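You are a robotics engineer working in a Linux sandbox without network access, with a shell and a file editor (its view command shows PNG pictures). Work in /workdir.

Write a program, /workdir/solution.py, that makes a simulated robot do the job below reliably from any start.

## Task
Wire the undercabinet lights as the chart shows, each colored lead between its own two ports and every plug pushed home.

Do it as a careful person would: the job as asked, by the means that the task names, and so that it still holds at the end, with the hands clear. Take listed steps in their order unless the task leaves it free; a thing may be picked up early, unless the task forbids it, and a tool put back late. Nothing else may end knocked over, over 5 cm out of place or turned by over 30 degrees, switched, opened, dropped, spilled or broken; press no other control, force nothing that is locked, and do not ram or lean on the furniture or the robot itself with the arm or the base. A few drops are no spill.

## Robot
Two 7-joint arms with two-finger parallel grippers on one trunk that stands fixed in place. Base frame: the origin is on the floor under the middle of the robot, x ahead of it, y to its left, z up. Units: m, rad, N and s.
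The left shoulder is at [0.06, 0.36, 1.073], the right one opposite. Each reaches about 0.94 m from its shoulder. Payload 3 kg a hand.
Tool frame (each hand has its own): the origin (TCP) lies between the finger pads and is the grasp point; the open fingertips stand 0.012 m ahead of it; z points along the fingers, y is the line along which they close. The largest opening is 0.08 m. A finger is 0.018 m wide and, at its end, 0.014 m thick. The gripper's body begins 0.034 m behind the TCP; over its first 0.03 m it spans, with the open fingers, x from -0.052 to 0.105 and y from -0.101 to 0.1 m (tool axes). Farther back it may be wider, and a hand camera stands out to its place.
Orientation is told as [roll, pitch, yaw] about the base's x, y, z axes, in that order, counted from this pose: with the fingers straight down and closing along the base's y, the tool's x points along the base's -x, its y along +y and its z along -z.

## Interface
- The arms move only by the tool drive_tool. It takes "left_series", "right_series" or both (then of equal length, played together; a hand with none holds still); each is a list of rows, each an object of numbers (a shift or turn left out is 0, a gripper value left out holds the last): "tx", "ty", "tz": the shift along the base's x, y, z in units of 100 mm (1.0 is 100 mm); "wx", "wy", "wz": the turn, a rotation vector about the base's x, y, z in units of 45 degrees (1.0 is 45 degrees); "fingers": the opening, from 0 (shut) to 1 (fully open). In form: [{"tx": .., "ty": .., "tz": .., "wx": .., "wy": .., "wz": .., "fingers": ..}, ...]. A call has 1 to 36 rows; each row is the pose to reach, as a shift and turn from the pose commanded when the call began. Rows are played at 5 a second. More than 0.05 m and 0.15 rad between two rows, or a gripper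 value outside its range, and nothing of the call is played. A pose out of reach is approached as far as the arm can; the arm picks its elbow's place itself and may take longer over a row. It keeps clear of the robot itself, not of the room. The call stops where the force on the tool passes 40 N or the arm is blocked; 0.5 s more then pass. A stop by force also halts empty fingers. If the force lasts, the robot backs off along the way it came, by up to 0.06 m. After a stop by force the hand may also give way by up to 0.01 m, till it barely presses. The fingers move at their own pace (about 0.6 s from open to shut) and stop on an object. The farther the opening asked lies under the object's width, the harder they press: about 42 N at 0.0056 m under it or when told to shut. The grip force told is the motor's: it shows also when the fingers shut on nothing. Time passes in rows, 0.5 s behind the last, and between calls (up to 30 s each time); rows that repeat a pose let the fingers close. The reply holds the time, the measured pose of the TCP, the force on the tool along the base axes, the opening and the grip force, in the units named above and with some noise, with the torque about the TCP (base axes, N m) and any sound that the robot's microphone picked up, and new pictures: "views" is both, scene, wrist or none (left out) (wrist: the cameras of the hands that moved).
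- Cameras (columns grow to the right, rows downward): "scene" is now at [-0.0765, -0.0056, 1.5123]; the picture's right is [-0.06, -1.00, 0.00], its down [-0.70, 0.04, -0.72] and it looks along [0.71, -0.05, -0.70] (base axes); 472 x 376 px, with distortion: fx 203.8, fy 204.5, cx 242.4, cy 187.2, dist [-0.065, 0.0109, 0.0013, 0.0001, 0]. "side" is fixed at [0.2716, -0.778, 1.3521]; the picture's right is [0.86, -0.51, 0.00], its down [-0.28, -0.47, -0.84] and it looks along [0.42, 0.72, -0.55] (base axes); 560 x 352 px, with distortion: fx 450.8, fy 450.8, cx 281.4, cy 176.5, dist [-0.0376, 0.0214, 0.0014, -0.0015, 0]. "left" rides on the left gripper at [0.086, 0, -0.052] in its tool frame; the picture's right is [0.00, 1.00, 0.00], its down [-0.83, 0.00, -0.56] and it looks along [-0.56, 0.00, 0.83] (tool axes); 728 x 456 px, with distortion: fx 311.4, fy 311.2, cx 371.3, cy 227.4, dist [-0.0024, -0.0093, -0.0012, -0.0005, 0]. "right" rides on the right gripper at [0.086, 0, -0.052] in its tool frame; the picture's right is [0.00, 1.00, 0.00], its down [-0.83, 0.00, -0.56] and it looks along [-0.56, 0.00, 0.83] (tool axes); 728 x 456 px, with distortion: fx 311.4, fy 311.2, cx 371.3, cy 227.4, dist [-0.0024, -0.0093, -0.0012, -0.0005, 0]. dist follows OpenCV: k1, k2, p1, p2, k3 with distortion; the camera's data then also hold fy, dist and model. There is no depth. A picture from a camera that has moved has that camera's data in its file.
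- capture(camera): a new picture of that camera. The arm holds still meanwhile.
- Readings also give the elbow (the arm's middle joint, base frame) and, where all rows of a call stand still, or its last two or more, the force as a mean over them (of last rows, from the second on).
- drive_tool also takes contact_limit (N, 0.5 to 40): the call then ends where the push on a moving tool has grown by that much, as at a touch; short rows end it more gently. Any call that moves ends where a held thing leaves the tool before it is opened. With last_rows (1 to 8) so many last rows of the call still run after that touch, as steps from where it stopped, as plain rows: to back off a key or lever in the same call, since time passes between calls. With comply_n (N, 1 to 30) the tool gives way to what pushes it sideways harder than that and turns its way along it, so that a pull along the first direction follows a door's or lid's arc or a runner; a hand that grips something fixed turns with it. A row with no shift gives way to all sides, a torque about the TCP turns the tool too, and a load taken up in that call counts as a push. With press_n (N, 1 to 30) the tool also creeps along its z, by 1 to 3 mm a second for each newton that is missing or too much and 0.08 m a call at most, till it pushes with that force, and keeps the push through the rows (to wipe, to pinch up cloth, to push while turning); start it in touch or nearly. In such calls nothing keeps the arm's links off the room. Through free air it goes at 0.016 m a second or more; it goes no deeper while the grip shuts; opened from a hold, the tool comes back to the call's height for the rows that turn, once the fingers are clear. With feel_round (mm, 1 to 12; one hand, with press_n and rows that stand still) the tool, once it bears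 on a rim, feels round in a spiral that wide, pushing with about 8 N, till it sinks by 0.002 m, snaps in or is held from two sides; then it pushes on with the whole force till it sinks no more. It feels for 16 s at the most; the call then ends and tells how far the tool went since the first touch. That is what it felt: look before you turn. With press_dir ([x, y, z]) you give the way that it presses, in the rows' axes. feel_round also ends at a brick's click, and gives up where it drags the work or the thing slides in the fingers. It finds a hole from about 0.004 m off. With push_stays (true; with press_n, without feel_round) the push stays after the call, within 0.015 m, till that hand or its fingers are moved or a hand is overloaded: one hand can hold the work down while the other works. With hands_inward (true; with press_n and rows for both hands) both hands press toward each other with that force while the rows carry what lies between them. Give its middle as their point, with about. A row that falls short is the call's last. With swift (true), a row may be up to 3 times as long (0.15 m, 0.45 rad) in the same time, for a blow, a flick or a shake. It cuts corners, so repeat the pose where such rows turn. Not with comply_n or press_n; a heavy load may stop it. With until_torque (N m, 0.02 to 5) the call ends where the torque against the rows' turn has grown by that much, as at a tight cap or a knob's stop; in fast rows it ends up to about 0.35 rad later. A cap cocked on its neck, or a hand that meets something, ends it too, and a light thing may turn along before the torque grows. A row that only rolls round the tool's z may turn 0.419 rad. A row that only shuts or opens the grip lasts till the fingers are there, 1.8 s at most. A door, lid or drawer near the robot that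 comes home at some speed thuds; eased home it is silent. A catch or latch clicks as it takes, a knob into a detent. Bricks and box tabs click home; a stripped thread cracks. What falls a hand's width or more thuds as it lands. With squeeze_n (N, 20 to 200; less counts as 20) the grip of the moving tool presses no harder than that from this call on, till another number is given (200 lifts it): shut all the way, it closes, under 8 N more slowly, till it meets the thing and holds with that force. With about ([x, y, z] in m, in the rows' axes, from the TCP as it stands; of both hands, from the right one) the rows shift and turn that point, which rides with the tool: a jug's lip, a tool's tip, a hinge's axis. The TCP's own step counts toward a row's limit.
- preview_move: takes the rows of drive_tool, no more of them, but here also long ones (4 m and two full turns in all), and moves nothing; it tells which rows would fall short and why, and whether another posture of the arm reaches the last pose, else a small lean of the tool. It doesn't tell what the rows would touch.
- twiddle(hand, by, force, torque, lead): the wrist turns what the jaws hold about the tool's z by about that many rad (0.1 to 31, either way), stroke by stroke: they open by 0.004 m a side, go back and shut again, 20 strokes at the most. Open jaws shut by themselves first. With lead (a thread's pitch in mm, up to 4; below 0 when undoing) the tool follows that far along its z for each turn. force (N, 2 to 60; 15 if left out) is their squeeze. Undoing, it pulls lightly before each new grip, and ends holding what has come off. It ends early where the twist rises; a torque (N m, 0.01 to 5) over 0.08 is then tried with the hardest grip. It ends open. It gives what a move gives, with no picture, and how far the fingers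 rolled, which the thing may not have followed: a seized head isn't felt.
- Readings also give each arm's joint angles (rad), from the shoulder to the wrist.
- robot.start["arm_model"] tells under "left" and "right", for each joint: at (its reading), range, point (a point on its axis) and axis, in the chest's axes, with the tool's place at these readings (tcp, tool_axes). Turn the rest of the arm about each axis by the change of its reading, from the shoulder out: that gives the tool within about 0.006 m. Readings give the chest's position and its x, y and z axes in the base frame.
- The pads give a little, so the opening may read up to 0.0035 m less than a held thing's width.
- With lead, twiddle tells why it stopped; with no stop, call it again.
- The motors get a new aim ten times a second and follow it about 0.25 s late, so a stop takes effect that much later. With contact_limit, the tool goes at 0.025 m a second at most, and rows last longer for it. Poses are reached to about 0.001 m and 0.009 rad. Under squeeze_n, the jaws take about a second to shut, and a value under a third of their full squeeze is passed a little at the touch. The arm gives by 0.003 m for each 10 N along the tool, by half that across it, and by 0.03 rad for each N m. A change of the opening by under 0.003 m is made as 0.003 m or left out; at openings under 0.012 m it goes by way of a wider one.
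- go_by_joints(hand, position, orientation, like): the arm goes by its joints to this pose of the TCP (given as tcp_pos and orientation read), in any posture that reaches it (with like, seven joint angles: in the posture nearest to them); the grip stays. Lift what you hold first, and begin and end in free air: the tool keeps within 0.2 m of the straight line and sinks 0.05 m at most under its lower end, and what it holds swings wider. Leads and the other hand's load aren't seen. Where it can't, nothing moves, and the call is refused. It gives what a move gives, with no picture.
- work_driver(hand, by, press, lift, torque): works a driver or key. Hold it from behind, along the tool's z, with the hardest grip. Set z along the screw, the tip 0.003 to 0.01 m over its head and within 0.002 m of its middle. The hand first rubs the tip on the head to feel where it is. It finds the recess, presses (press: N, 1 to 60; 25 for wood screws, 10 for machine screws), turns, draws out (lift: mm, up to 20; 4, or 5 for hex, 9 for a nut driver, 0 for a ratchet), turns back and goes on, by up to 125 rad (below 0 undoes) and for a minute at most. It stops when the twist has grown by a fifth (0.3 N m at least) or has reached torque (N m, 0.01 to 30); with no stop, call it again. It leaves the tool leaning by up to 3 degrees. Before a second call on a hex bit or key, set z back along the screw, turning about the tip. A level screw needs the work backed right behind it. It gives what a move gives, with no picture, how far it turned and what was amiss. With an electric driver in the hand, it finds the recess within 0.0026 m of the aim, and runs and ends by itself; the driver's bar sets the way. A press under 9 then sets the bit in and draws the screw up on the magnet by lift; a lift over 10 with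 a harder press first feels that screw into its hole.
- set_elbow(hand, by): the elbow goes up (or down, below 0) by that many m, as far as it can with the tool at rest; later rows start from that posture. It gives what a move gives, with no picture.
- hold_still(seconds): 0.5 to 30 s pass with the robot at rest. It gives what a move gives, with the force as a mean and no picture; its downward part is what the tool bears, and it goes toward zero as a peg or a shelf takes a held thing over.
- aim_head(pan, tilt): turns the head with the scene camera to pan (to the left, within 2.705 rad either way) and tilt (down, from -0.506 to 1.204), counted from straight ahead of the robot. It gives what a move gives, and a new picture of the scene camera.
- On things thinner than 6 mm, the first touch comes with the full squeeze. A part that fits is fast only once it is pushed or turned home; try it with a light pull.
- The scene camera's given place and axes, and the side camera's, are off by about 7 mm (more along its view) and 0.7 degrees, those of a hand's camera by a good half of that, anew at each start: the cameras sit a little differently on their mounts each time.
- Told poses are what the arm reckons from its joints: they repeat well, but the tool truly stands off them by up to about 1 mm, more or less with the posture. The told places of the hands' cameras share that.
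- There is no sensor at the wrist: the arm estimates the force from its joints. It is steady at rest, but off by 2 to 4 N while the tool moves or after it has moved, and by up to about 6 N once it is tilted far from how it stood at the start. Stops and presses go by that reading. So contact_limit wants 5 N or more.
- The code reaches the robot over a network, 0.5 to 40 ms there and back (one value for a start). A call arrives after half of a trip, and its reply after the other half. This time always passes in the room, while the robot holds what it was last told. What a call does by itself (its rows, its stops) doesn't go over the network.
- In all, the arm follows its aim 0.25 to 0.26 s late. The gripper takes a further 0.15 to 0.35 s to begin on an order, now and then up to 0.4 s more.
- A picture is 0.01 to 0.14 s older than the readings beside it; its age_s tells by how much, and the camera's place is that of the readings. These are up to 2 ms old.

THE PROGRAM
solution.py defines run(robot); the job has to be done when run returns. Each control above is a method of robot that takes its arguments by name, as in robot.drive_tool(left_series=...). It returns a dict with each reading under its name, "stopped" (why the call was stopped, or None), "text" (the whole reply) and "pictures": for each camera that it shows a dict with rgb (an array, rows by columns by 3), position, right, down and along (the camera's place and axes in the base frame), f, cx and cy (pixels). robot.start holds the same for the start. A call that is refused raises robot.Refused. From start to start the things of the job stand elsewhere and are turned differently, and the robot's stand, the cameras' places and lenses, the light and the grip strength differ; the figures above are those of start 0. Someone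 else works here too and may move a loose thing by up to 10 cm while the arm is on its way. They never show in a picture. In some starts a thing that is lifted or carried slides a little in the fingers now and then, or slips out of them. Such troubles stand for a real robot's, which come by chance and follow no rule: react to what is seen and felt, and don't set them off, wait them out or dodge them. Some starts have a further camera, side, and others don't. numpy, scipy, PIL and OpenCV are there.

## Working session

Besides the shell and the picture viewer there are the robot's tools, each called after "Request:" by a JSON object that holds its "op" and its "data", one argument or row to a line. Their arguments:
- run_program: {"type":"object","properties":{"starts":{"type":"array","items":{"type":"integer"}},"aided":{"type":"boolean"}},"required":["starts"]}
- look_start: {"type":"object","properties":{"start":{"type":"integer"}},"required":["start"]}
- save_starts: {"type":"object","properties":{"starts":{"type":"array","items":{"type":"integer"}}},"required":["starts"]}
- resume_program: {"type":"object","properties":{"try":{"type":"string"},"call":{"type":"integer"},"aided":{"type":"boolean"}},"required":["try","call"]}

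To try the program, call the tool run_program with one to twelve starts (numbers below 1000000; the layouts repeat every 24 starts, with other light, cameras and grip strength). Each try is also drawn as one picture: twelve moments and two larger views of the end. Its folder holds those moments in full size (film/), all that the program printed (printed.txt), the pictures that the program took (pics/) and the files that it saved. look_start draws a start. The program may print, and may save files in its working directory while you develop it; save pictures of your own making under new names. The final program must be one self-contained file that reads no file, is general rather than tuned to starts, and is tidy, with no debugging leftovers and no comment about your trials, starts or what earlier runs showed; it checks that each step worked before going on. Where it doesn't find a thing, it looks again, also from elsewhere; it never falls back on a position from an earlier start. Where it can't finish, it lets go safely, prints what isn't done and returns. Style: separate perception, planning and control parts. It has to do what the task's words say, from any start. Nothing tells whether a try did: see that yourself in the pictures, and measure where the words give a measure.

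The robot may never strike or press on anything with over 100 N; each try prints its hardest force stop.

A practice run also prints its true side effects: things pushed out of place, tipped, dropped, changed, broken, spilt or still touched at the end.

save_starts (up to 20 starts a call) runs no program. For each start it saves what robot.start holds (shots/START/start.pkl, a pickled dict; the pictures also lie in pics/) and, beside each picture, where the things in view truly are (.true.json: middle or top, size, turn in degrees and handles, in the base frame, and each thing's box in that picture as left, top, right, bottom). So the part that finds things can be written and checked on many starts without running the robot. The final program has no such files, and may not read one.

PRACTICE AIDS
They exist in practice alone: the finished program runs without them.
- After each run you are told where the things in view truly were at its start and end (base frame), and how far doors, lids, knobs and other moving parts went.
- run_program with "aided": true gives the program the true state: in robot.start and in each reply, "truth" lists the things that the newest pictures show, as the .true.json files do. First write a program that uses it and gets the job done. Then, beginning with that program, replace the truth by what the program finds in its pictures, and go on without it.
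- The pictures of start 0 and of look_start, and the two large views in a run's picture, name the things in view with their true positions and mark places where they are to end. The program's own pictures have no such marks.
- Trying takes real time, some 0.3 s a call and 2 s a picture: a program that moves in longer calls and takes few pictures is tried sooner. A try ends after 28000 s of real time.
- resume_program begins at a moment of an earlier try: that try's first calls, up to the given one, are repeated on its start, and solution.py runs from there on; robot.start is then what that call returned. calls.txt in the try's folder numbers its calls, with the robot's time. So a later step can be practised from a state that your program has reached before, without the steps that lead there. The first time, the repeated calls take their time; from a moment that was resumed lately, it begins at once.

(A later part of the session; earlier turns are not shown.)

```bash
cd /workdir/dev; cat src/50_grasps.py src/55_order.py
```

```text
# --------------------------------------------------------------------------------------
# Planning: where the hand can go and how it takes hold
# --------------------------------------------------------------------------------------

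FINGER_HALF = 0.009  # this and the following: the hand in its tool frame
FINGERTIP = 0.012
FINGER_THICKNESS = 0.014
HAND_BOXES = np.array([[(-0.021, -0.101, -0.2), (0.021, 0.101, -0.034)],
                       [(-0.030, -0.101, -0.2), (0.030, 0.101, -0.060)],
                       [(-0.052, -0.017, -0.2), (0.0, 0.017, -0.045)],
                       [(0.060, -0.016, -0.2), (0.090, 0.016, -0.050)]])
HAND_POINTS = np.array([(x, y, high[2]) for low, high in HAND_BOXES
                        for x in np.linspace(low[0], high[0], 4) for y in np.linspace(low[1], high[1], 7)]
                       + [(0.105, y, -0.072) for y in (-0.016, 0.016)])
SHOULDERS = {"left": np.array([0.06, 0.36, 1.073]), "right": np.array([0.06, -0.36, 1.073])}
HEADING_RANGES = {"left": np.radians([-150, 85]), "right": np.radians([-85, 150])}
WRIST_REACH = 0.70
RELEASE_OPENING = 0.024
IMPOSSIBLE = 1000.0


def spare_reach(shoulder, places, axes):
    """How much farther the arm could stretch at these tool poses."""
    along = axes[..., 2]
    offset = places - 0.207 * along - shoulder
    outward = unit(offset - (offset * along).sum(-1, keepdims=True) * along)
    return WRIST_REACH - np.linalg.norm(offset - 0.088 * outward, axis=-1)


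def finger_corners(openings):
    """The corners of the fingertips in the tool frame, for each opening."""
    signs = np.array(list(itertools.product((-1, 1), (-1, 1))))
    corners = np.empty((len(openings), 4, 3))
    corners[..., 0], corners[..., 2] = signs[:, 0] * FINGER_HALF, FINGERTIP
    corners[..., 1] = signs[:, 1] * (openings[:, None] / 2 + FINGER_THICKNESS)
    return corners


def fixture_cost(places, axes, openings):
    """The cost of the hand coming too near the devices, the bench top or its front edge."""
    body = np.einsum("nij,mj->nmi", axes, HAND_POINTS) + places[:, None]
    tips = np.einsum("nij,nmj->nmi", axes, finger_corners(openings)) + places[:, None]
    points = np.concatenate([body, tips], 1)
    room = np.maximum(-points[..., 0], points[..., 2] - DEVICE_TOP).min(1)
    room = np.minimum(room, body[..., 2].min(1) - 0.012)
    refused = (room < 0.003) | (places[:, 0] < 0.01 - BENCH_DEPTH)
    return np.where(refused, IMPOSSIBLE, 0.5 * ramp(room, 0.008, 0.003))


def spheres_of(plug, with_body=True, cord_from=0):
    """Rows of centre, radius, and the costs of meeting the sphere with a finger or the hand's body."""
    cord = resample(plug.cord, 2 * len(plug.cord) - 1)[2 * cord_from:]
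    rows = [(*centre, CORD_RADIUS, 6.0, 0.3) for centre in cord]
    if with_body:
        cost = 12.0 if plug.port is None else 100.0
        rows += [(*plug.pose.apply((x, 0.0, 0.0)), radius, cost, cost) for x, radius in (
            (0.021, 0.003), (0.008, 0.008), (0.001, 0.008), (-0.006, 0.008), (-0.016, 0.0045), (-0.021, 0.004))]
    return np.reshape(rows, (-1, 6))


def clutter_cost(places, axes, openings, spheres):
    """The cost of what the hand would land on or shut in, coming down along its fingers."""
    spheres = spheres[np.linalg.norm(spheres[:, :2] - places[:, :2].mean(0), axis=1) < 0.15]
    if not len(spheres):
        return np.zeros(len(places))
    local = np.einsum("nji,nmj->nmi", axes, spheres[:, :3] - places[:, None])
    radii, finger_costs, body_costs = spheres[:, 3:].T
    x, y, z = np.moveaxis(local, 2, 0)
    outer = openings[:, None] / 2 + FINGER_THICKNESS + 0.012 * ramp(z, -0.006, -0.026)
    room = np.maximum.reduce([abs(x) - FINGER_HALF, abs(y) - outer, z - FINGERTIP + 0.002]) - radii
    cost = (finger_costs * ramp(room, 0.005, -0.002) ** 2).max(1)
    for low, high in HAND_BOXES:
        room = np.maximum(low - local, local - high).max(-1) - radii
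        cost += (body_costs * ramp(room, 0.004, -0.001) ** 2).max(1)
    return cost


@dataclass(frozen=True, eq=False)
class Grasp:
    """A way to take hold; grip is the plug's pose in the tool frame once the fingers are shut."""

    side: str
    tool: Pose
    opening: float
    width: float
    grip: Pose
    cost: float


@dataclass(frozen=True, eq=False)
class Holds:
    """Many ways to take hold of one spot of a lead, as arrays."""

    places: np.ndarray
    axes: np.ndarray
    headings: np.ndarray
    openings: np.ndarray
    costs: np.ndarray
    grip_places: np.ndarray
    grip_axes: np.ndarray
    width: float

    def costs_for(self, side, shoulder):
        low, high = HEADING_RANGES[side]
        spare = spare_reach(shoulder, self.places, self.axes)
        usable = (self.headings > low) & (self.headings < high) & (spare > 0.0)
        return np.where(usable, self.costs + 0.3 * ramp(spare, 0.04, 0.0), IMPOSSIBLE)

    def best(self, side, costs):
        k = costs.argmin()
        return Grasp(side, Pose(self.places[k], self.axes[k]), self.openings[k], self.width,
                     Pose(self.grip_places[k], self.grip_axes[k]), costs[k])


def holds_at(plug, spot, width, spheres, reverse=False):
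    """The ways to close the fingers on a spot (a pose along the lead) of this width."""
    twist, tilt, slack, raised = (a.ravel() for a in np.meshgrid(
        np.radians([0, -10, 10, -20, 20, -32, 32]), np.radians([6, 12, 18, 24]), (0.013, 0.007), (0.0, 0.004)))
    heading, rise = (spot.heading + np.pi, -spot.rise) if reverse else (spot.heading, spot.rise)
    headings = wrap(heading + twist)
    axes = tool_axes(headings, tilt + rise)
    openings = width / np.cos(twist) + 2 * FINGER_HALF * np.tan(abs(twist)) + slack
    sag = -np.einsum("nj,nmj->nm", axes[:, 2], finger_corners(openings)).min(1)
    lowest = max(0.0012, spot.p[2] - 0.006 - FINGER_HALF * abs(np.sin(rise)))
    places = spot.p - 0.007 * axes[..., 2]
    places[:, 2] = lowest + raised + sag
    costs = (0.8 * (twist / 0.5) ** 2 + 0.3 * abs(tilt - np.radians(12)) / 0.2 + 0.4 * (slack < 0.01)
             + np.where(raised > 0, 1.5 if width > 0.01 else IMPOSSIBLE, 0.0)
             + fixture_cost(places, axes, openings) + clutter_cost(places, axes, openings, spheres))
    turn = frame(twist)
    plug_places = spot.p + np.einsum("nij,j->ni", turn, plug.pose.p - spot.p)
    plug_axes = frame(plug.pose.heading + twist, plug.pose.rise)
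    return Holds(places, axes, headings, openings, costs, np.einsum("nji,nj->ni", axes, plug_places - places),
                 np.einsum("nji,njk->nik", axes, plug_axes), width)


def obstacles(plug, plugs):
    """The spheres of all but this plug and the cord near it."""
    return np.vstack([spheres_of(plug, False, 12)] + [spheres_of(other) for other in plugs if other is not plug])


def body_spot(plug, along):
    return plug.pose @ Pose(np.array([along, 0.0, 0.0]), np.eye(3))


def wiring_grasp(plug, plugs, mouth, shoulders):
    """The best grasp with which one hand can take the plug and push it into this port."""
    spheres, grasps = obstacles(plug, plugs), []
    for along, extra in ((-0.002, 0.0), (-0.005, 0.15), (-0.008, 0.7)):
        holds = holds_at(plug, body_spot(plug, along), 2 * PLUG_HALF, spheres)
        axes = holds.grip_axes.transpose(0, 2, 1)
        places = home_pose(mouth).p - np.einsum("nij,nj->ni", axes, holds.grip_places)
        at_port = extra + fixture_cost(places, axes, np.full(len(places), RELEASE_OPENING))
        for side, shoulder in shoulders.items():
            spare = spare_reach(shoulder, places + (0.01, 0.0, 0.0), axes)
            reaching = np.where(spare > 0.0, 0.3 * ramp(spare, 0.04, 0.0) - 0.3 * spare, IMPOSSIBLE)
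            grasps.append(holds.best(side, holds.costs_for(side, shoulder) + at_port + reaching))
    return min(grasps, key=lambda grasp: grasp.cost)


def shifting_grasps(plug, plugs, shoulders):
    """For each hand, the best grasp anywhere on or near the plug, good enough to move it."""
    others = np.vstack([spheres_of(other) for other in plugs if other is not plug] + [np.zeros((0, 6))])
    spots = [(body_spot(plug, along), 2 * PLUG_HALF, 20 * abs(along)) for along in (0.008, 0.001, -0.006, -0.011)]
    for k in range(1, min(len(plug.cord) - 2, 19), 2):
        x, y, z = unit(plug.cord[k - 1] - plug.cord[k + 1])
        spots.append((Pose(plug.cord[k], frame(np.arctan2(y, x), np.clip(np.arcsin(z), -0.2, 0.2))),
                      2 * CORD_RADIUS, 0.7 + 0.08 * k))
    grasps = {side: [] for side in shoulders}
    for spot, width, extra in spots:
        for reverse in (False, True)[:1 + (abs(spot.heading) > 1.0)]:
            holds = holds_at(plug, spot, width, others, reverse)
            for side, shoulder in shoulders.items():
                grasps[side].append(holds.best(side, holds.costs_for(side, shoulder) + extra))
    return [min(group, key=lambda grasp: grasp.cost) for group in grasps.values()]


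def resting_place(grasp, plug, plugs, mouth, shoulders):
    """Where to lay a held plug so that it is easy to wire: the tool's pose and its cost."""
    x, y, heading = (a.ravel() for a in np.meshgrid(
        np.arange(-0.2, -0.06, 0.015), plug.pose.p[1] + np.arange(-0.15, 0.151, 0.015), np.radians([0, -25, 25, -60, 60])))
    spots = np.stack([x, y, np.full_like(x, PLUG_HALF)], 1)
    held = grasp.tool @ grasp.grip
    turn = wrap(heading - held.heading)
    axes = frame(turn) @ grasp.tool.axes
    places = spots + np.einsum("nij,j->ni", frame(turn), grasp.tool.p - held.p)
    places[:, 2] = grasp.tool.p[2] - max(held.p[2] - PLUG_HALF, 0.0) * (grasp.width > 0.01) + 0.001
    spheres = np.vstack([spheres_of(other) for other in plugs if other.colour != plug.colour]
                        + [spheres_of(other, True, 99) for other in plugs if other is not plug] + [np.zeros((0, 6))])
    costs = 4.0 * np.linalg.norm(spots - plug.pose.p, axis=1) + 2.0 * abs(y - mouth[1]) + 1.2 * heading ** 2
    costs += 0.3 * abs(turn) + 6.0 * ramp(x, -0.09, -0.06) * abs(heading) + 0.5 * ramp(x, -0.17, -0.2)
    for other in plugs:
        if other.colour == plug.colour and other is not plug:
            span = np.linalg.norm(spots - other.pose.p, axis=1)
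            costs += 5.0 * ramp(span, 0.17, 0.27) + 2.0 * ramp(span, 0.06, 0.03)
    if len(spheres):
        gaps = np.linalg.norm(spots[:, None, :2] - spheres[:, :2], axis=-1) - spheres[:, 3]
        costs += 4.0 * ramp(gaps.min(1), 0.04, 0.01) ** 2
    low, high = HEADING_RANGES[grasp.side]
    tool_heading = Pose(grasp.tool.p, grasp.tool.axes @ FINGERS_DOWN).heading + turn
    costs += fixture_cost(places, axes, np.full(len(places), grasp.opening))
    costs[(tool_heading < low) | (tool_heading > high) | (abs(turn) > 2.4)] = IMPOSSIBLE
    costs[spare_reach(shoulders[grasp.side], places, axes) < 0.005] = IMPOSSIBLE
    usual = tool_axes(0.0, np.radians(18))
    onward = [np.minimum(spare_reach(shoulder, spots + 0.008 * UP, usual), 0.02)
              for shoulder in shoulders.values() if spare_reach(shoulder, mouth + 0.008 * UP, usual) > -0.01]
    costs += 30.0 * (0.02 - np.max(onward or [0.0], 0))
    best = np.argsort(costs)[:60]
    costs = costs[best] + np.array([clutter_cost(places[[k]], axes[[k]], np.array([grasp.opening]), spheres)[0]
                                    for k in best])
    return Pose(places[best[costs.argmin()]], axes[best[costs.argmin()]]), costs.min()


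# --------------------------------------------------------------------------------------
# Planning: what to do next
# --------------------------------------------------------------------------------------


def winding(plug):
    """How far the cord turns to the left on its way from the plug, counted from straight back."""
    steps = np.diff(np.vstack([plug.pose.p, plug.cord[:31]]), axis=0)
    return np.unwrap(np.r_[plug.pose.heading, np.arctan2(-steps[:, 1], -steps[:, 0])])[-1]


def assign_ports(plugs, ports, chart):
    """The port for each loose plug, chosen so that its lead ends up without a twist."""
    targets = {}
    for colour in COLOURS:
        loose = [plug for plug in plugs if plug.colour == colour and plug.port is None]
        free = [port for port, wanted in enumerate(chart)
                if wanted == colour and all(plug.port != port for plug in plugs)]
        if len(loose) < len(free):
            free.sort(key=lambda port: min((abs(ports[port, 1] - plug.pose.p[1]) for plug in loose), default=0))
        targets.update(zip(sorted(loose, key=lambda plug: -winding(plug) - 8.0 * plug.pose.p[1]), free))
    return targets


def hanging_loop(left, right):
    """The plan view of a springy lead between the poses of its left and right plug."""
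    start, end = (pose.apply((SLEEVE_END, 0.0, 0.0))[:2] for pose in (left, right))
    s = (np.arange(40) + 0.5) / 40
    straight = left.heading + np.pi + (np.pi + right.heading - left.heading) * s
    bends = np.stack([s * (1 - s), s * (1 - s) * (1 - 2 * s)], 1)

    def cord(shape):
        angles = straight + bends @ shape
        return start + np.cumsum(np.stack([np.cos(angles), np.sin(angles)], 1), 0) * CORD_LENGTH / len(s)

    shape = least_squares(lambda shape: np.r_[cord(shape)[-1] - end, 0.0005 * shape], np.zeros(2), max_nfev=20).x
    return np.vstack([left.p[:2], start, cord(shape), right.p[:2]])


def covering(points, plug, doubt):
    """From 0 to 1: how likely these points (plan view) keep the fingers off the plug."""
    x, y = ((points - plug.pose.p[:2]) @ frame(plug.pose.heading)[:2, :2]).T
    room = np.maximum(abs(x + 0.004) - 0.011, abs(y) - 0.026).min()
    return float(ramp(room, doubt, -doubt / 2))


def trouble_ahead(targets, plugs, ports):
    """For each loose plug: how much covering is still to come, at best, if it is wired first."""
    loose = list(targets)
    cover = {}
    for colour in COLOURS:
        pair = [plug for plug in plugs if plug.colour == colour]
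        pair.sort(key=lambda plug: targets.get(plug, plug.port) or 0)
        mask = sum(1 << k for k, plug in enumerate(loose) if plug in pair)
        for done in {mask & bits for bits in (0, mask, mask & -mask, mask & (mask - 1))}:
            poses = [home_pose(ports[targets[plug]]) if plug in targets and done >> loose.index(plug) & 1
                     else plug.pose for plug in pair]
            if done and len(pair) == 2:
                points, doubt = hanging_loop(*poses), 0.015 if done == mask else 0.025
            else:
                points = np.vstack([np.full((1, 2), 9.0)] + [spheres_of(plug)[:, :2] for plug in pair])
                doubt = 0.004
            cover[mask, done] = np.array([0.0 if plug in pair else covering(points, plug, doubt) for plug in loose])
    masks = {mask for mask, _ in cover} - {0}

    @cache
    def least(done):
        now = sum((cover[mask, mask & done] for mask in masks), fixed)
        return min((now[k] + least(done | 1 << k) for k in range(len(loose)) if not done >> k & 1), default=0.0)

    fixed = np.zeros(len(loose))
    return {plug: least(1 << k) for k, plug in enumerate(loose)}


@dataclass(frozen=True, eq=False)
class Errand:
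    """Take a plug and wire it to its port or, if rest is given, only lay it down there."""

    plug: Plug
    port: int
    grasp: Grasp
    cost: float
    rest: Pose | None = None


def plan_errand(plug, port, plugs, ports, shoulders, shifting=False):
    if not shifting:
        grasp = wiring_grasp(plug, plugs, ports[port], shoulders)
        return Errand(plug, port, grasp, grasp.cost)
    errands = []
    for grasp in shifting_grasps(plug, plugs, shoulders):
        if grasp.cost < IMPOSSIBLE:
            rest, cost = resting_place(grasp, plug, plugs, ports[port], shoulders)
            errands.append(Errand(plug, port, grasp, 2.0 + grasp.cost + 0.3 * cost, rest))
    return min(errands, key=lambda errand: errand.cost, default=Errand(plug, port, None, IMPOSSIBLE))


def next_errand(plugs, ports, chart, shoulders, setbacks):
    """The most promising errand, or None; setbacks counts failures by port and kind of errand."""
    targets = assign_ports(plugs, ports, chart)
    ahead = trouble_ahead(targets, plugs, ports)
    best, least = None, IMPOSSIBLE / 10
    for shifting, (plug, port) in itertools.product((False, True), targets.items()):
        burden = 2.5 * (ahead[plug] - min(ahead.values())) + 1.5 * setbacks[port, shifting]
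        if burden + 2.0 * shifting < least:
            errand = plan_errand(plug, port, plugs, ports, shoulders, shifting)
            if errand.cost + burden < least:
                best, least = errand, errand.cost + burden
    return best
```

```bash
cd /workdir/dev; cat src/70_arms.py src/75_hand.py src/90_job.py
```

```text
# --------------------------------------------------------------------------------------
# Control: moving the arms
# --------------------------------------------------------------------------------------

FULL_OPENING = 0.08
ROWS_PER_SECOND = 5
TRAVEL, CARRY, CREEP = 0.24, 0.16, 0.025  # speeds in m/s


@dataclass(frozen=True, eq=False)
class Step:
    """Go straight to a tool pose (None: stay), with the fingers set to this opening."""

    pose: Pose | None = None
    speed: float = TRAVEL
    opening: float | None = None


class Arm:
    """One arm: its readings, its commanded pose, and its own reckoning of camera and bench."""

    def __init__(self, side, readings):
        self.side = side
        self.sign = 1.0 if side == "left" else -1.0
        self.bench = SAME_PLACE
        self.mount = SAME_PLACE
        self.read(readings)
        self.aim = self.measured

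    def read(self, readings):
        turn = Rotation.from_euler("xyz", readings[f"{self.side}_orientation"]).as_matrix()
        self.measured = Pose(np.array(readings[f"{self.side}_tcp_pos"], float), turn @ FINGERS_DOWN)
        self.opening = readings[f"{self.side}_gripper_width"]
        self.force = np.array(readings[f"{self.side}_wrist_force"], float)

    @property
    def pose(self):
        return self.bench.inverse() @ self.measured

    @property
    def shoulder(self):
        return self.bench.inverse().apply(SHOULDERS[self.side])

    def is_at(self, pose, distance, angle):
        return (np.linalg.norm(pose.p - self.pose.p) < distance
                and np.linalg.norm(turn_between(pose.axes, self.pose.axes)) < angle)

    def view(self, picture, opening=None):
        return View(picture, self.opening if opening is None else opening, self.mount, self.bench.inverse())

    def within_reach(self, pose):
        """The pose, drawn toward the shoulder as far as the arm's length asks."""
        lack = max(0.02 - spare_reach(self.shoulder, pose.p, pose.axes), 0.0)
        return pose.shifted(1.2 * lack * unit((self.shoulder - pose.p) * (1.0, 1.0, 0.0)))

    def waypoints(self, steps):
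        """One pose (base frame) and opening for each row."""
        points, start = [], self.aim
        for step in steps:
            end = start if step.pose is None else self.bench @ step.pose
            shift, turn = end.p - start.p, turn_between(start.axes, end.axes)
            count = int(np.ceil(max(np.linalg.norm(shift) * ROWS_PER_SECOND / step.speed,
                                    np.linalg.norm(turn) / 0.145, 1.0)))
            points += [(Pose(start.p + share * shift, Rotation.from_rotvec(share * turn).as_matrix() @ start.axes),
                        step.opening) for share in np.arange(1, count + 1) / count]
            start = end
        return points

    def row(self, pose, opening):
        values = np.r_[(pose.p - self.aim.p) / 0.1, turn_between(self.aim.axes, pose.axes) / (np.pi / 4)]
        row = dict(zip(("tx", "ty", "tz", "wx", "wy", "wz"), values.tolist()))
        return row if opening is None else {**row, "fingers": float(opening / FULL_OPENING)}


class Arms:
    """Both arms, driven together."""

    def __init__(self, robot):
        self.robot = robot
        self.by_side = {side: Arm(side, robot.start) for side in SIDES}

    def __iter__(self):
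        return iter(self.by_side.values())

    def other(self, arm):
        return next(other for other in self if other is not arm)

    def move(self, plans, pressing=False, look=False, **options):
        """Play each arm's steps and return the last reply; a stop ends the move."""
        paths = {arm: arm.waypoints(steps) for arm, steps in plans.items()}
        length = max(map(len, paths.values()))
        for first in range(0, length, 36):
            rows = range(first, min(first + 36, length))
            pieces = {arm: [path[min(k, len(path) - 1)] for k in rows] for arm, path in paths.items()}
            series = {f"{arm.side}_series": [arm.row(*point) for point in piece] for arm, piece in pieces.items()}
            views = {"views": "wrist"} if look and rows.stop == length else {}
            reply = self.robot.drive_tool(**series, **views, **options)
            for arm in self:
                arm.read(reply)
            for arm, piece in pieces.items():
                arm.aim = piece[-1][0]
                strayed = not pressing and not arm.is_at(arm.bench.inverse() @ arm.aim, 0.0016, 0.025)
                if reply["stopped"] or strayed or "press_n" in options:
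                    arm.aim = arm.measured
            if reply["stopped"]:
                break
        return reply

    def photograph(self, plans):
        """Move, come to rest, and return a picture from each hand that was given steps."""
        reply = self.move({arm: steps + [Step()] for arm, steps in plans.items()}, look=True)
        pictures = reply.get("pictures") or {}
        return {arm: pictures.get(arm.side) or self.robot.capture(camera=arm.side)["pictures"][arm.side]
                for arm in plans}


# --------------------------------------------------------------------------------------
# Control: handling a plug
# --------------------------------------------------------------------------------------

CARRY_HEIGHT = 0.064
STAND_OFF = 0.038  # how far short of home the plug is lined up with its port
PIN_LENGTH = PIN_TIP - PLUG_FRONT
GRIP_SPREAD = np.array([0.0015, 0.001, 0.0015, 0.02, 0.05, 0.02])


class Setback(Exception):
    """A step did not work; the hand lets go and the scene is looked at afresh."""


def backed_off(pose, distance):
    return pose.shifted(-distance * pose.axes[:, 2])


def rest_step(arm):
    """Out of the other arm's way and well above the bench."""
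    shoulder = arm.shoulder
    return Step(Pose(np.array([-0.24, shoulder[1] + 0.06 * arm.sign, 0.23]), FINGERS_DOWN))


class Handling:
    """One hand's dealings with one plug."""

    def __init__(self, arms, errand):
        self.arms = arms
        self.arm = arms.by_side[errand.grasp.side]
        self.errand = errand
        self.grip = errand.grasp.grip

    def move(self, *steps, **options):
        return self.arms.move({self.arm: list(steps)}, **options)

    def look(self, *steps):
        return self.arm.view(self.arms.photograph({self.arm: list(steps)})[self.arm])

    @property
    def plug_pose(self):
        return self.arm.pose @ self.grip

    def tool_for(self, plug_pose):
        return plug_pose @ self.grip.inverse()

    def hover(self):
        """Bring the hand over the plug, the other out of its way, and return a close view."""
        grasp, other = self.errand.grasp, self.arms.other(self.arm)
        above = backed_off(grasp.tool, 0.06)
        steps = [Step(backed_off(grasp.tool, 0.11), TRAVEL, grasp.opening), Step(above), Step()]
        self.arms.move({other: [rest_step(other)], self.arm: steps})
        if not self.arm.is_at(above, 0.005, 0.05):
            raise Setback("the hand did not get over the plug")
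        return self.arm.view(self.arms.robot.capture(camera=self.arm.side)["pictures"][self.arm.side])

    def take(self, errand):
        """Come down on the plug and shut the fingers."""
        self.errand, self.grip, grasp = errand, errand.grasp.grip, errand.grasp
        steps = [Step(backed_off(grasp.tool, 0.035), CARRY, grasp.opening)]
        if not self.arm.is_at(backed_off(grasp.tool, 0.06), 0.003, 0.03) or abs(self.arm.opening - grasp.opening) > 0.003:
            steps[:0] = [Step(backed_off(grasp.tool, 0.06), CARRY, grasp.opening)] * 2
        self.move(*steps)
        self.move(Step(grasp.tool, CREEP), pressing=True, contact_limit=10.0)
        if not self.arm.is_at(grasp.tool, 0.0025, 0.04):
            raise Setback("something kept the fingers from coming down")
        plug_pose = grasp.tool @ grasp.grip
        self.move(Step(opening=0.0), pressing=True)
        self.grip = self.arm.pose.inverse() @ plug_pose
        self.grip = Pose(self.grip.p * (1.0, 0.0, 1.0) if grasp.width > 0.01 else self.grip.p, grasp.grip.axes)
        self.check_hold()

    def check_hold(self):
        width = self.errand.grasp.width
        low, high = (width - 0.0035, width + 0.001) if width > 0.01 else (0.0008, 0.0145)
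        if not low < self.arm.opening < high:
            raise Setback("the fingers do not hold the plug")

    def lifting_steps(self, height):
        """Up from where the plug is, and out from the devices if it is close to them."""
        pose = self.arm.pose
        steps = []
        if self.plug_pose.apply((PIN_TIP, 0.0, 0.0))[0] > -0.002:
            pose = pose.shifted((-0.004 - PIN_LENGTH, 0.0, 0.0))
            steps.append(Step(pose, 2 * CREEP))
        return steps + [Step(pose.shifted(max(height - self.plug_pose.p[2], 0.0) * UP), CARRY)]

    def carry_to(self, tool, height):
        """The steps that lift the plug, carry it over and lower it to this tool pose."""
        rise = max(height - (tool @ self.grip).p[2], 0.0)
        return self.lifting_steps(height) + [Step(tool.shifted(rise * UP), CARRY), Step(tool, CARRY)]

    def line_up(self, mouth):
        """Carry the plug in front of its port and see how it now sits in the fingers."""
        ahead = home_pose(mouth).shifted((-STAND_OFF, 0.0, 0.0))
        view = self.look(*self.carry_to(self.tool_for(ahead), CARRY_HEIGHT))
        self.check_hold()
        if not self.arm.is_at(self.tool_for(ahead), 0.006, 0.06):
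            raise Setback("the plug could not be carried to its port")
        return view

    def push_home(self, mouth):
        """Push the plug into the port; return whether it went home."""
        home = home_pose(mouth)

        def push(depth, limit):
            return self.move(Step(self.tool_for(home.shifted((depth, 0.0, 0.0))), CREEP),
                             pressing=True, contact_limit=limit)

        def gap():
            return home.p[0] - self.plug_pose.p[0]

        replies = [push(-0.003, 12.0)]
        if gap() > PIN_LENGTH - 0.003:
            replies.append(self.move(Step(), Step(), pressing=True, press_n=28.0, feel_round=7.0,
                                     press_dir=self.arm.bench.axes[:, 0].tolist()))
        elif not any("snap" in reply["text"] for reply in replies):
            replies.append(push(0.009, 33.0))
        return any("snap" in reply["text"] for reply in replies)

    def lay_down(self, tool):
        """Set the plug down at this tool pose and let go."""
        self.move(*self.carry_to(tool.shifted(0.012 * UP), CARRY_HEIGHT))
        self.move(Step(tool, CREEP), pressing=True, contact_limit=8.0)
        self.let_go()

    def let_go(self):
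        """Ease off any push, open the fingers a little and draw the hand up."""
        pose = self.arm.pose
        opening = max(self.arm.opening + 0.01, 0.016) if self.arm.opening < 0.0155 else self.arm.opening
        self.move(Step(pose, CARRY), Step(opening=opening), pressing=True)
        self.move(Step(backed_off(pose, max(0.11 - pose.p[2], 0.0)), CARRY))


# --------------------------------------------------------------------------------------
# The job
# --------------------------------------------------------------------------------------

MOST_ERRANDS = 16
# Places to look from: x, distance to the hand's own side, z, tilt and heading in degrees.
SURVEY = ((-0.08, 0.15, 0.21, -15, 0), (-0.17, 0.24, 0.19, 0, 0))
WIDER_SURVEYS = (((-0.12, 0.36, 0.22, -8, 0),), ((-0.24, 0.15, 0.22, -8, 0),),
                 ((-0.09, 0.27, 0.17, -15, 0), (-0.2, 0.15, 0.17, 0, 0)))


def lookout(arm, x, y, z, tilt, heading):
    pose = Pose(np.array([x, y, z]), tool_axes(np.radians(heading), np.radians(tilt)))
    return [Step(arm.within_reach(pose), TRAVEL, FULL_OPENING)]


class Job:
    def __init__(self, robot):
        self.arms = Arms(robot)
        self.album = {arm: [(robot.start["pictures"][arm.side], arm.opening)] for arm in self.arms}
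        self.ports = self.chart = None
        self.filled = set()
        self.setbacks = Counter()

    @property
    def shoulders(self):
        return {arm.side: arm.shoulder for arm in self.arms}

    def add_to_album(self, plans):
        for arm, picture in self.arms.photograph(plans).items():
            self.album[arm].append((picture, arm.opening))

    def album_views(self, arm):
        return [arm.view(*entry) for entry in self.album[arm]]

    def calibrate(self):
        """Work out each camera's mount and where the bench is, as each arm reckons it."""
        points = {}
        for arm in self.arms:
            arm.mount, points[arm] = calibrate_mount([View(*entry) for entry in self.album[arm]])
        shared = find_bench(np.vstack(list(points.values())))
        for arm in self.arms:
            own = find_bench(points[arm])
            arm.bench = own.shifted(own.axes[:, 1] * own.inverse().apply(shared.p)[1])
        gap = sideways_gap(*map(self.album_views, self.arms))
        for arm in self.arms:
            arm.bench = arm.bench.shifted(arm.bench.axes[:, 1] * arm.sign * gap / 2)

    def find_bench(self):
        """Look around from high above until the bench and the row of devices are known."""
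        middle = 0.6 * np.mean([arm.pose.p[1] for arm in self.arms]) - 0.03
        height = min(arm.pose.p[2] for arm in self.arms) - 0.12
        for shift in (0.0, -0.04, 0.04):
            for x, y, tilt, heading in ((0.68, -0.08, 15, 50), (0.60, 0.0, 0, 0), (0.68, 0.08, 15, -50)):
                self.add_to_album({arm: lookout(arm, x + shift, middle + y + 0.19 * arm.sign + shift, height,
                                                tilt, heading) for arm in self.arms})
            try:
                return self.calibrate()
            except Trouble as trouble:
                problem = trouble
                for arm in self.arms:
                    arm.bench = SAME_PLACE
        raise problem

    def find_ports(self):
        for x, side, z, tilt in ((-0.10, 0.19, 0.14, 25), (-0.12, 0.28, 0.14, 25), (-0.12, 0.14, 0.14, 25)):
            self.add_to_album({arm: lookout(arm, x, side * arm.sign, z, tilt, 0) for arm in self.arms})
            self.calibrate()
            try:
                self.ports = find_ports([view for arm in self.arms for view in self.album_views(arm)], 2 * len(COLOURS))
                return
            except Trouble as trouble:
                problem = trouble
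        raise problem

    def read_chart(self):
        arms = sorted(self.arms, key=lambda arm: abs(arm.shoulder[1]))
        for (x, y, z, tilt), arm in itertools.product(((-0.08, 0.0, 0.26, 40), (-0.04, 0.06, 0.28, 45),
                                                       (-0.14, -0.05, 0.26, 45)), arms):
            other = self.arms.other(arm)
            self.add_to_album({arm: lookout(arm, x, y * arm.sign, z, tilt, 0),
                               other: lookout(other, -0.18, 0.36 * other.sign, 0.22, 5, -15 * other.sign)})
            try:
                self.chart = read_chart(arm.view(*self.album[arm][-1]))
                return
            except Trouble as trouble:
                problem = trouble
        raise problem

    def look_from(self, places):
        return [arm.view(picture) for x, y, *rest in places for arm, picture in self.arms.photograph(
            {arm: lookout(arm, x, y * arm.sign, *rest) for arm in self.arms}).items()]

    def survey(self):
        """Find the plugs and choose an errand, looking from further places while none turns up."""
        views = []
        for places in (SURVEY,) + WIDER_SURVEYS:
            views += self.look_from(places)
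            self.filled = {port for port in self.filled if not has_left_port(views, self.chart[port], self.ports[port])}
            if len(self.filled) == len(self.ports):
                break
            plugs = find_plugs(views, self.ports, self.chart, self.filled)
            errand = next_errand(plugs, self.ports, self.chart, self.shoulders, self.setbacks)
            if errand:
                return errand, plugs, views
        return None, [], views

    def confirm(self, errand, plugs, views, close_view):
        """The errand and the plugs, corrected by a close view."""
        if any(has_moved(close_view, plug) for plug in plugs if plug.port is None):
            raise Setback("a lead has moved")
        colour = errand.plug.colour
        pose = settle_plug(views + [close_view], colour, errand.plug.pose)
        plug = Plug(colour, pose, trace_cord(views + [close_view], colour, pose))
        plugs = [plug if other is errand.plug else other for other in plugs]
        side = errand.grasp.side
        better = plan_errand(plug, errand.port, plugs, self.ports, {side: self.shoulders[side]}, errand.rest is not None)
        if better.cost > errand.cost + 2.0:
            raise Setback("the plug is harder to take than it seemed")
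        return better, plugs

    def carry_out(self, errand, plugs, views):
        hand = Handling(self.arms, errand)
        try:
            errand, plugs = self.confirm(errand, plugs, views, hand.hover())
            hand.take(errand)
            if errand.rest is not None:
                self.setbacks[errand.port, True] += 1
                self.setbacks[errand.port, False] //= 2
                return hand.lay_down(errand.rest)
            mouth = self.ports[errand.port]
            hand.line_up(mouth)
            if hand.push_home(mouth):
                self.filled.add(errand.port)
                return hand.let_go()
            self.setbacks[errand.port, False] += 1
            hand.lay_down(resting_place(errand.grasp, errand.plug, plugs, mouth, self.shoulders)[0])
        except Setback:
            self.setbacks[errand.port, errand.rest is not None] += 1
            hand.let_go()

    def wire(self):
        self.find_bench()
        self.read_chart()
        self.find_ports()
        for _ in range(MOST_ERRANDS):
            errand, plugs, views = self.survey()
            if errand is None:
                break
            self.carry_out(errand, plugs, views)

    def report(self):
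        missing = [f"{colour} in port {port + 1} from the left"
                   for port, colour in enumerate(self.chart) if port not in self.filled]
        return "Not done: " + ", ".join(missing) + "." if missing else "All plugs are home."


def run(robot):
    job = Job(robot)
    try:
        job.wire()
        print(job.report())
    except Trouble as trouble:
        print(f"Nothing is wired: {trouble}.")
```

```bash
cd /workdir/dev; cat tail.py lib.py seq.py pushes.py; ls; ls ../runs ../shots
```

```text
# ---- development logging ----
import pickle as _pk, time as _tm, traceback as _tb
_L=[];_N=[0];_T=[0.0];_f=open('log.txt','w');_JOB=[None];_TR=[None]
def _log(*a):
    _f.write(' '.join(str(np.round(x,4).tolist()) if isinstance(x,(np.ndarray,float)) else str(x) for x in a)+'\n');_f.flush()
class _Robot:
    def __init__(s,r): s.r=r;s.start=r.start;s.Refused=r.Refused
    def __getattr__(s,n):
        def call(**k):
            rep=getattr(s.r,n)(**k);_N[0]+=1;_T[0]=rep.get('time_s',_T[0])
            if rep.get('truth'): _TR[0]=rep['truth']
            o={a:b for a,b in k.items() if not a.endswith('_series')}
            x=[l for l in rep['text'].split('\n') if any(w in l for w in('heard','short','felt','feel','note'))]
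            sd=[a[:-7] for a in k if a.endswith('_series')]
            _log('  #%d'%_N[0],n,'t',_T[0],[(a[0],len(k[a+'_series'])) for a in sd],o or '',*[(np.array(rep[a+'_tcp_pos']).tolist(),np.round(rep[a+'_wrist_force']).tolist(),rep[a+'_gripper_width']) for a in sd if len(sd)==1],rep.get('stopped') or '',x or '')
            return rep
        return call
def _pp(p): return '%s h%.0f r%.0f'%(np.round(p.p*1000,1).tolist(),np.degrees(p.heading),np.degrees(p.rise))
def _vs(v): return dict(p=v.pose.p,axes=v.pose.axes,told=v.told,opening=v.opening,mount=(v.mount.p,v.mount.axes))
def _ps(p): return (p.colour,p.pose.p,p.pose.axes,p.cord,p.port)
def _es(e): return dict(plug=_ps(e.plug),port=e.port,side=e.grasp.side,tool=(e.grasp.tool.p,e.grasp.tool.axes),opening=e.grasp.opening,width=e.grasp.width,grip=(e.grasp.grip.p,e.grasp.grip.axes),cost=e.cost,rest=e.rest and (e.rest.p,e.rest.axes))
def _el(e): return '%s->%d %s %s cost %.2f plug %s open %.0f tilt %.0f tw %.0f grip %s'%(e.plug.colour,e.port,e.grasp.side,'WIRE' if e.rest is None else 'SHIFT '+_pp(e.rest@e.grasp.grip),e.cost,_pp(e.plug.pose),e.grasp.opening*1000,np.degrees(np.arcsin(e.grasp.grip.axes[2,0])),np.degrees(wrap((e.grasp.tool@e.grasp.grip).heading-e.plug.pose.heading)),np.round(e.grasp.grip.p*1000,1).tolist())
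def _wrap(o,n,after):
    f=o[n] if isinstance(o,dict) else getattr(o,n)
    def g(*a,**k):
        t=_tm.process_time()
        try: r=f(*a,**k)
        except (Setback,Trouble) as e:
            _log('!!',n,type(e).__name__,e);raise
        after(r,_tm.process_time()-t,*a);return r
    o.__setitem__(n,g) if isinstance(o,dict) else setattr(o,n,g)
def _rec(kind,**k):
    _L.append(dict(kind=kind,call=_N[0],t=_T[0],truth=_TR[0],**k))
def _a_view(r,t,v,pic,*a): v.told=(tuple(pic['position']),tuple(pic['along']),_N[0])
_wrap(View,'__init__',_a_view)
def _a_cal(r,t,j): _log('calibrated',t,*[(a.side,np.round(a.mount.p*1000,1).tolist(),_pp(a.bench),round(np.degrees(a.bench.heading),2)) for a in j.arms])
_wrap(Job,'calibrate',_a_cal)
def _a_ports(r,t,j):
    _log('ports',j.ports[:,1],j.ports[0,2],''.join(c[0] if c!='black' else 'k' for c in j.chart));_rec('setup',ports=j.ports,chart=j.chart,arms={a.side:(a.mount.p,a.mount.axes,a.bench.p,a.bench.axes) for a in j.arms})
_wrap(Job,'find_ports',_a_ports)
def _a_survey(r,t,j):
    e,plugs,views=r;_log('SURVEY',len(_L),'cpu %.1f'%t,'views',len(views),'plugs',len(plugs),'filled',sorted(j.filled),e and _el(e));_rec('survey',views=[_vs(v) for v in views],plugs=[_ps(p) for p in plugs],errand=e and _es(e),filled=set(j.filled),setbacks=dict(j.setbacks))
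_wrap(Job,'survey',_a_survey)
def _a_hover(r,t,h): _rec('hover',view=_vs(r))
_wrap(Handling,'hover',_a_hover)
def _a_conf(r,t,j,*a): _log(' confirm cpu %.1f'%t,_el(r[0]));_rec('confirm',errand=_es(r[0]))
_wrap(Job,'confirm',_a_conf)
_wrap(Handling,'take',lambda r,t,h,e:_rec('take',tool=(h.arm.pose.p,h.arm.pose.axes),grip=(h.grip.p,h.grip.axes)))
def _a_line(r,t,h,m): _rec('line',view=_vs(r),tool=(h.arm.pose.p,h.arm.pose.axes),grip=(h.grip.p,h.grip.axes),colour=h.errand.plug.colour,port=h.errand.port,side=h.arm.side)
_wrap(Handling,'line_up',_a_line)
def _a_push(r,t,h,m): _log(' PUSH','ok' if r else 'FAILED',_pp(h.plug_pose));_rec('push',ok=r,tool=(h.arm.pose.p,h.arm.pose.axes))
_wrap(Handling,'push_home',_a_push)
_run=run
def run(robot):
    try: _run(_Robot(robot))
    except Exception: _log(_tb.format_exc());print(_tb.format_exc()[-600:])
    _log('END',_T[0]);_pk.dump(_L,open('log.pkl','wb'))
import glob,json,pickle,os,sys,time
from PIL import Image
HERE=os.path.dirname(os.path.abspath(__file__))
for _f in sorted(glob.glob(HERE+'/src/*.py')): exec(compile(open(_f).read(),_f,'exec'))
def picture(path):
    d=json.load(open(path.replace('.png','.json')));d['rgb']=np.array(Image.open(path).convert('RGB'));return d
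def truth(s):
    T={}
    for f in glob.glob(f'{HERE}/../shots/{s%24}/pics/*.true.json'):
        for t in json.load(open(f))['things']:
            if 'plug' in t['name']: T[(t['name'].split()[0],tuple(t['centre']))]=t
    return [(k[0],np.array(k[1]),np.radians(t['yaw']+90),t['tilt']) for k,t in T.items()]
def save(im,name='a'): Image.fromarray(np.clip(im,0,255).astype(np.uint8)).save(f'{HERE}/../v/{name}.png')
RGB={'red':(255,40,40),'yellow':(255,220,0),'blue':(40,100,255),'black':(200,0,200),'white':(255,255,255),'green':(0,220,0)}
def paint(v):
    return sum(np.clip(v.evidence[c][...,None]*0.5+0.5,0,1)*(v.evidence[c][...,None]>-0.9)*(abs(v.evidence[c][...,None])>1e-6)*np.clip(v.evidence[c][...,None]+0.3,0,1)*np.array(RGB[c]) for c in COLOURS)
def crop_overlay(v,pose,size=0.045,px=300,img=None):
    c=v.project(pose.p);r=size*v.pixels_per_metre(pose.p);k=px/(2*r)
    M=np.array([[k,0,px/2-k*c[0]],[0,k,px/2-k*c[1]]])
    im=cv2.warpAffine(v.rgb if img is None else img,M,(px,px),flags=cv2.INTER_CUBIC)
    for q in v.project(np.vstack([outline(pose,v.pose.p)[0],pose.apply([[PIN_TIP,0,0]])])):
        cv2.circle(im,tuple(np.round(M@np.r_[q,1]).astype(int)),1,(0,255,255),-1)
    return im
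def grid(tiles,cols):
    tiles=list(tiles)+[tiles[0]*0]*(-len(tiles)%cols)
    return np.vstack([np.hstack(tiles[i:i+cols]) for i in range(0,len(tiles),cols)])
def rr(p):
    h,r,ro=Rotation.from_matrix(p.axes).as_euler('ZYX',degrees=True);return -r,ro
def draw_leads(v,items):
    im=v.rgb.copy()
    for c,p,cord in items:
        cv2.polylines(im,[(v.project(cord)*8).round().astype(np.int32)],False,(0,255,255) if c!='white' else (0,0,255),1,cv2.LINE_AA,3)
        for q in v.project(outline(p,v.pose.p)[0]): cv2.circle(im,tuple(np.round(q).astype(int)),0,(0,255,255) if c!='white' else (0,0,255),-1)
    return im
def topview(plugs,ports,errand=None,k=1500,extra=()):
    im=np.full((int(0.33*k),int(1.0*k),3),(150,125,95),np.uint8)
    f=lambda P:(np.stack([(0.5-np.asarray(P)[...,1])*k,(0.03-np.asarray(P)[...,0])*k],-1)*8).round().astype(np.int32)
    cv2.line(im,(0,int(.03*k)),(k,int(.03*k)),(0,0,0))
    for p in ports: cv2.circle(im,tuple(f(p)),24,(0,0,0),-1,cv2.LINE_AA,3)
    col=dict(RGB,black=(0,0,0))
    for p in plugs:
        cv2.polylines(im,[f(p.cord)],False,col[p.colour],4,cv2.LINE_AA,3)
        cv2.fillConvexPoly(im,f(p.pose.apply([(.014,.007,0),(.024,0,0),(.014,-.007,0),(-.012,-.007,0),(-.024,0,0),(-.012,.007,0)])),col[p.colour],cv2.LINE_AA,3)
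    for e in extra: cv2.polylines(im,[f(e)],False,(255,255,255),1,cv2.LINE_AA,3)
    if errand:
        g=errand.grasp
        for T in [g.tool]+([errand.rest] if errand.rest else []):
            for s in (-1,1): cv2.polylines(im,[f(T.apply([(x,s*(g.opening/2+y),.012) for x,y in((-.009,0),(.009,0),(.009,.014),(-.009,.014))]))],True,(0,255,255),1,cv2.LINE_AA,3)
            cv2.polylines(im,[f(T.apply([(-.021,-.101,-.034),(.021,-.101,-.034),(.021,.101,-.034),(-.021,.101,-.034)]))],True,(0,255,255),1,cv2.LINE_AA,3)
        cv2.circle(im,tuple(f(ports[errand.port])),48,(0,255,255),1,cv2.LINE_AA,3)
    return im
class Run:
    def __init__(s,name):
        s.dir=f'{HERE}/../runs/{name}';s.L=pickle.load(open(s.dir+'/log.pkl','rb'));s.files={}
        for f in sorted(glob.glob(s.dir+'/pics/*.json')):
            if 'true' in f: continue
            d=json.load(open(f));s.files.setdefault((tuple(d['position']),tuple(d['along'])),[]).append(f[:-5]+'.png')
        s.order={}
        for e in s.L:
            if e['kind']=='setup': s.ports=e['ports'];s.chart=e['chart'];s.bench={k:Pose(*a[2:]) for k,a in e['arms'].items()};s.sh={k:b.inverse().apply(SHOULDERS[k]) for k,b in s.bench.items()}
            for v in e.get('views',[])+([e['view']] if 'view' in e else []): s.order.setdefault(v['told'][:2],set()).add(v['told'][2])
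    def view(s,v):
        fs=s.files[v['told'][:2]];calls=sorted(s.order[v['told'][:2]]);f=fs[len(fs)-len(calls)+calls.index(v['told'][2])]
        r=View(picture(f),v['opening'],Pose(*v['mount']));r.pose=Pose(v['p'],v['axes']);r.file=f;return r
    def plug(s,p): return Plug(p[0],Pose(p[1],p[2]),p[3],p[4])
    def errand(s,e):
        return Errand(s.plug(e['plug']),e['port'],Grasp(e['side'],Pose(*e['tool']),e['opening'],e['width'],Pose(*e['grip']),e['cost']),e['cost'],e['rest'] and Pose(*e['rest']))
    def of(s,kind): return [(i,e) for i,e in enumerate(s.L) if e['kind']==kind]
from lib import *
# seq.py run first last : per errand: survey view near the errand, top view, hover, line-up
R=Run(sys.argv[1]);S=R.of('survey');rows=[]
for n in map(int,sys.argv[2:]):
    i,e=S[n];j=S[n+1][0] if n+1<len(S) else len(R.L);rest={x['kind']:x for x in R.L[i+1:j]}
    E=R.errand(rest['confirm']['errand'] if 'confirm' in rest else e['errand']) if e['errand'] else None
    c=E.plug.pose.p[1] if E else 0
    top=topview([R.plug(p) for p in e['plugs']],R.ports,E,1100)[:330];x0=int(np.clip((0.5-c)*1100-240,0,620));top=top[:,x0:x0+480].copy()
    cv2.putText(top,str(n),(5,320),0,0.8,(255,255,255),2)
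    V=[R.view(v) for v in e['views'][:2]];v=min(V,key=lambda v:abs(v.pose.p[1]-c))
    u=int(np.clip(v.project([-0.08,c,0])[0]-240,0,248))
    t=[top,v.rgb[:330,u:u+480][::-1,::-1]]
    for k,sl in (('hover',np.s_[40:370,130:610]),('line',np.s_[120:450,210:530])):
        t.append(R.view(rest[k]['view']).rgb[sl][::-1,::-1] if k in rest else np.zeros((456,728,3),np.uint8)[sl])
    rows.append(np.hstack(t))
save(np.vstack(rows))
import sys,re
for d in sys.argv[1:]:
    print('==',d);cur=[]
    for l in open(d+'/log.txt'):
        if 'confirm' in l: cur=[l.split()[3]+' '+l.split()[4][0]]
        m=re.search(r"\{'contact_limit': (1[1-9]|[23]\d)\.0\} \(\[(.*?)\], \[(.*?)\]",l) or re.search(r"\{'(press_n)'.*?\} \(\[(.*?)\], \[(.*?)\]",l)
        if m:
            cur.append('%s x=%s F=%s%s%s'%(m[1],m[2].split(',')[0],m[3].replace('.0','').replace(' ',''),' STOP' if 'stopped' in l else '',' SNAP' if re.search('heard.*snap',l) else '')+(' {'+l[l.index('hand):')+6:][:int(sys.argv[0] and 150)].strip()+'}' if m[1]=='press_n' and 'hand):' in l else ''))
        if 'PUSH' in l: print(' | '.join(cur),'=>',l.strip()[5:])
build.sh
cal007.pkl
explore_base.py
geo.py
kin.py
lib.py
mont.py
pr.sh
pushes.py
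seq.py
src
t1.py
t2.py
t3.py
t4.py
t5.py
t6.py
t7.py
t8.py
t9.py
t_cal.py
tail.py
../runs:
003_start0
004_start0
005_start0
006_start0
007_start1
007_start12
007_start13
007_start14
007_start4
007_start9
008_start1
008_start12
008_start13
008_start4

../shots:
0
1
10
11
12
13
14
15
16
17
18
19
2
20
21
22
23
3
4
5
6
7
8
9
```

```bash
cd /workdir/dev; ls ../runs/008_start13/pics | head -50; cat ../runs/008_start13/log.txt | cut -c1-200; head -12 ../runs/008_start1/log.txt | cut -c1-250; cat t2.py; cat mont.py
```

```text
000_left.json
000_left.png
000_right.json
000_right.png
000_scene.json
000_scene.png
000_side.json
000_side.png
001_left.json
001_left.png
001_right.json
001_right.png
002_left.json
002_left.png
002_right.json
002_right.png
003_left.json
003_left.png
003_right.json
003_right.png
005_left.json
005_left.png
005_right.json
005_right.png
006_left.json
006_left.png
006_right.json
006_right.png
  #1 drive_tool t 2.2 [('l', 8), ('r', 8)] {'views': 'wrist'}  
  #2 drive_tool t 4.4 [('l', 8), ('r', 8)] {'views': 'wrist'}  
  #3 drive_tool t 6.7 [('l', 8), ('r', 8)] {'views': 'wrist'}  
calibrated 1.4353 ('left', [-0.1, -1.1, 9.3], '[800.7, -73.1, 741.8] h-0 r-0', np.float64(-0.06)) ('right', [-1.3, -1.7, -2.6], '[800.8, -70.6, 736.6] h-0 r-0', np.float64(-0.06))
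  #4 drive_tool t 10.3 [('r', 8), ('l', 8)] {'views': 'wrist'}  
  #5 drive_tool t 12.3 [('l', 6), ('r', 6)] {'views': 'wrist'}  
!! calibrate Trouble the row of devices was not found
!! find_ports Trouble the row of devices was not found
END 12.3
  #1 drive_tool t 2.3 [('l', 8), ('r', 8)] {'views': 'wrist'}  
  #2 drive_tool t 4.5 [('l', 8), ('r', 8)] {'views': 'wrist'}  
  #3 drive_tool t 6.6 [('l', 8), ('r', 8)] {'views': 'wrist'}  
!! calibrate Trouble the row of devices was not found
  #4 drive_tool t 11.4 [('l', 14), ('r', 14)] {'views': 'wrist'}  
  #5 drive_tool t 13.6 [('l', 8), ('r', 8)] {'views': 'wrist'}  
  #6 drive_tool t 15.7 [('l', 8), ('r', 8)] {'views': 'wrist'}  
calibrated 2.7843 ('left', [-1.4, 2.1, -5.1], '[801.7, -107.0, 739.9] h0 r0', np.float64(0.31)) ('right', [-2.3, -0.5, 3.5], '[799.5, -105.6, 739.4] h-0 r-0', np.float64(-0.32))
  #7 drive_tool t 20.4 [('r', 8), ('l', 8)] {'views': 'wrist'}  
  #8 drive_tool t 23.2 [('l', 6), ('r', 6)] {'views': 'wrist'}  
calibrated 4.0471 ('left', [-0.9, 1.7, -4.8], '[801.6, -104.7, 740.0] h0 r0', np.float64(0.21)) ('right', [-2.3, 0.4, 3.5], '[800.1, -103.2, 740.7] h-0 r-0', np.float64(-0.44))
ports [0.329, 0.2595, 0.1945, 0.149, 0.104, 0.0255, -0.0505, -0.0955, -0.1405, -0.1855, -0.2605, -0.351] 0.0345 ryrykbkbgwwg
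from lib import *
cal=pickle.load(open('cal007.pkl','rb'))
def load(s):
    P=np.vstack([cal[s][k][2] for k in SIDES]);B=find_bench(P)
    V={side:[View(picture(f),0.08,Pose(*cal[s][side][:2]),B.inverse()) for f in sorted(glob.glob(f'../runs/007_start{s}/pics/*{side}.png'))] for side in SIDES}
    return B,V
if __name__=='__main__':
  ims=[]
  for s in cal:
    B,V=load(s);t=time.time()
    A=V['left']+V['right']
    ys=np.arange(-0.45,0.45,0.0005);zs=np.arange(0.012,0.058,0.0005)
    ims.append(hole_map(A,ys,zs)[::-1,::-1]*600)
    t=time.time()
    P=find_ports(A,12);t1=time.time()-t
    print(s,B.p.round(4),np.degrees(B.heading).round(2),((P[:,1]-P[4,1]-np.array([.225,.155,.09,.045,0,-.079,-.154,-.199,-.244,-.289,-.364,-.455]))*1000).round(1),P[0,2].round(4),round(t1,2))
    t=time.time()
    try: print(' '.join(read_chart(V['right'][-1])),time.time()-t)
    except Trouble as e: print(e)
  save(np.vstack(ims))
import sys
from PIL import Image
# usage: mont.py out cols scale files...
out,cols,sc=sys.argv[1],int(sys.argv[2]),float(sys.argv[3])
ims=[Image.open(f).convert('RGB') for f in sys.argv[4:]]
ims=[i.resize((int(i.size[0]*sc),int(i.size[1]*sc)),Image.LANCZOS) for i in ims]
W=max(i.size[0] for i in ims);H=max(i.size[1] for i in ims)
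M=Image.new('RGB',(W*cols,H*((len(ims)+cols-1)//cols)))
for k,i in enumerate(ims): M.paste(i,((k%cols)*W,(k//cols)*H))
M.save(out)
```

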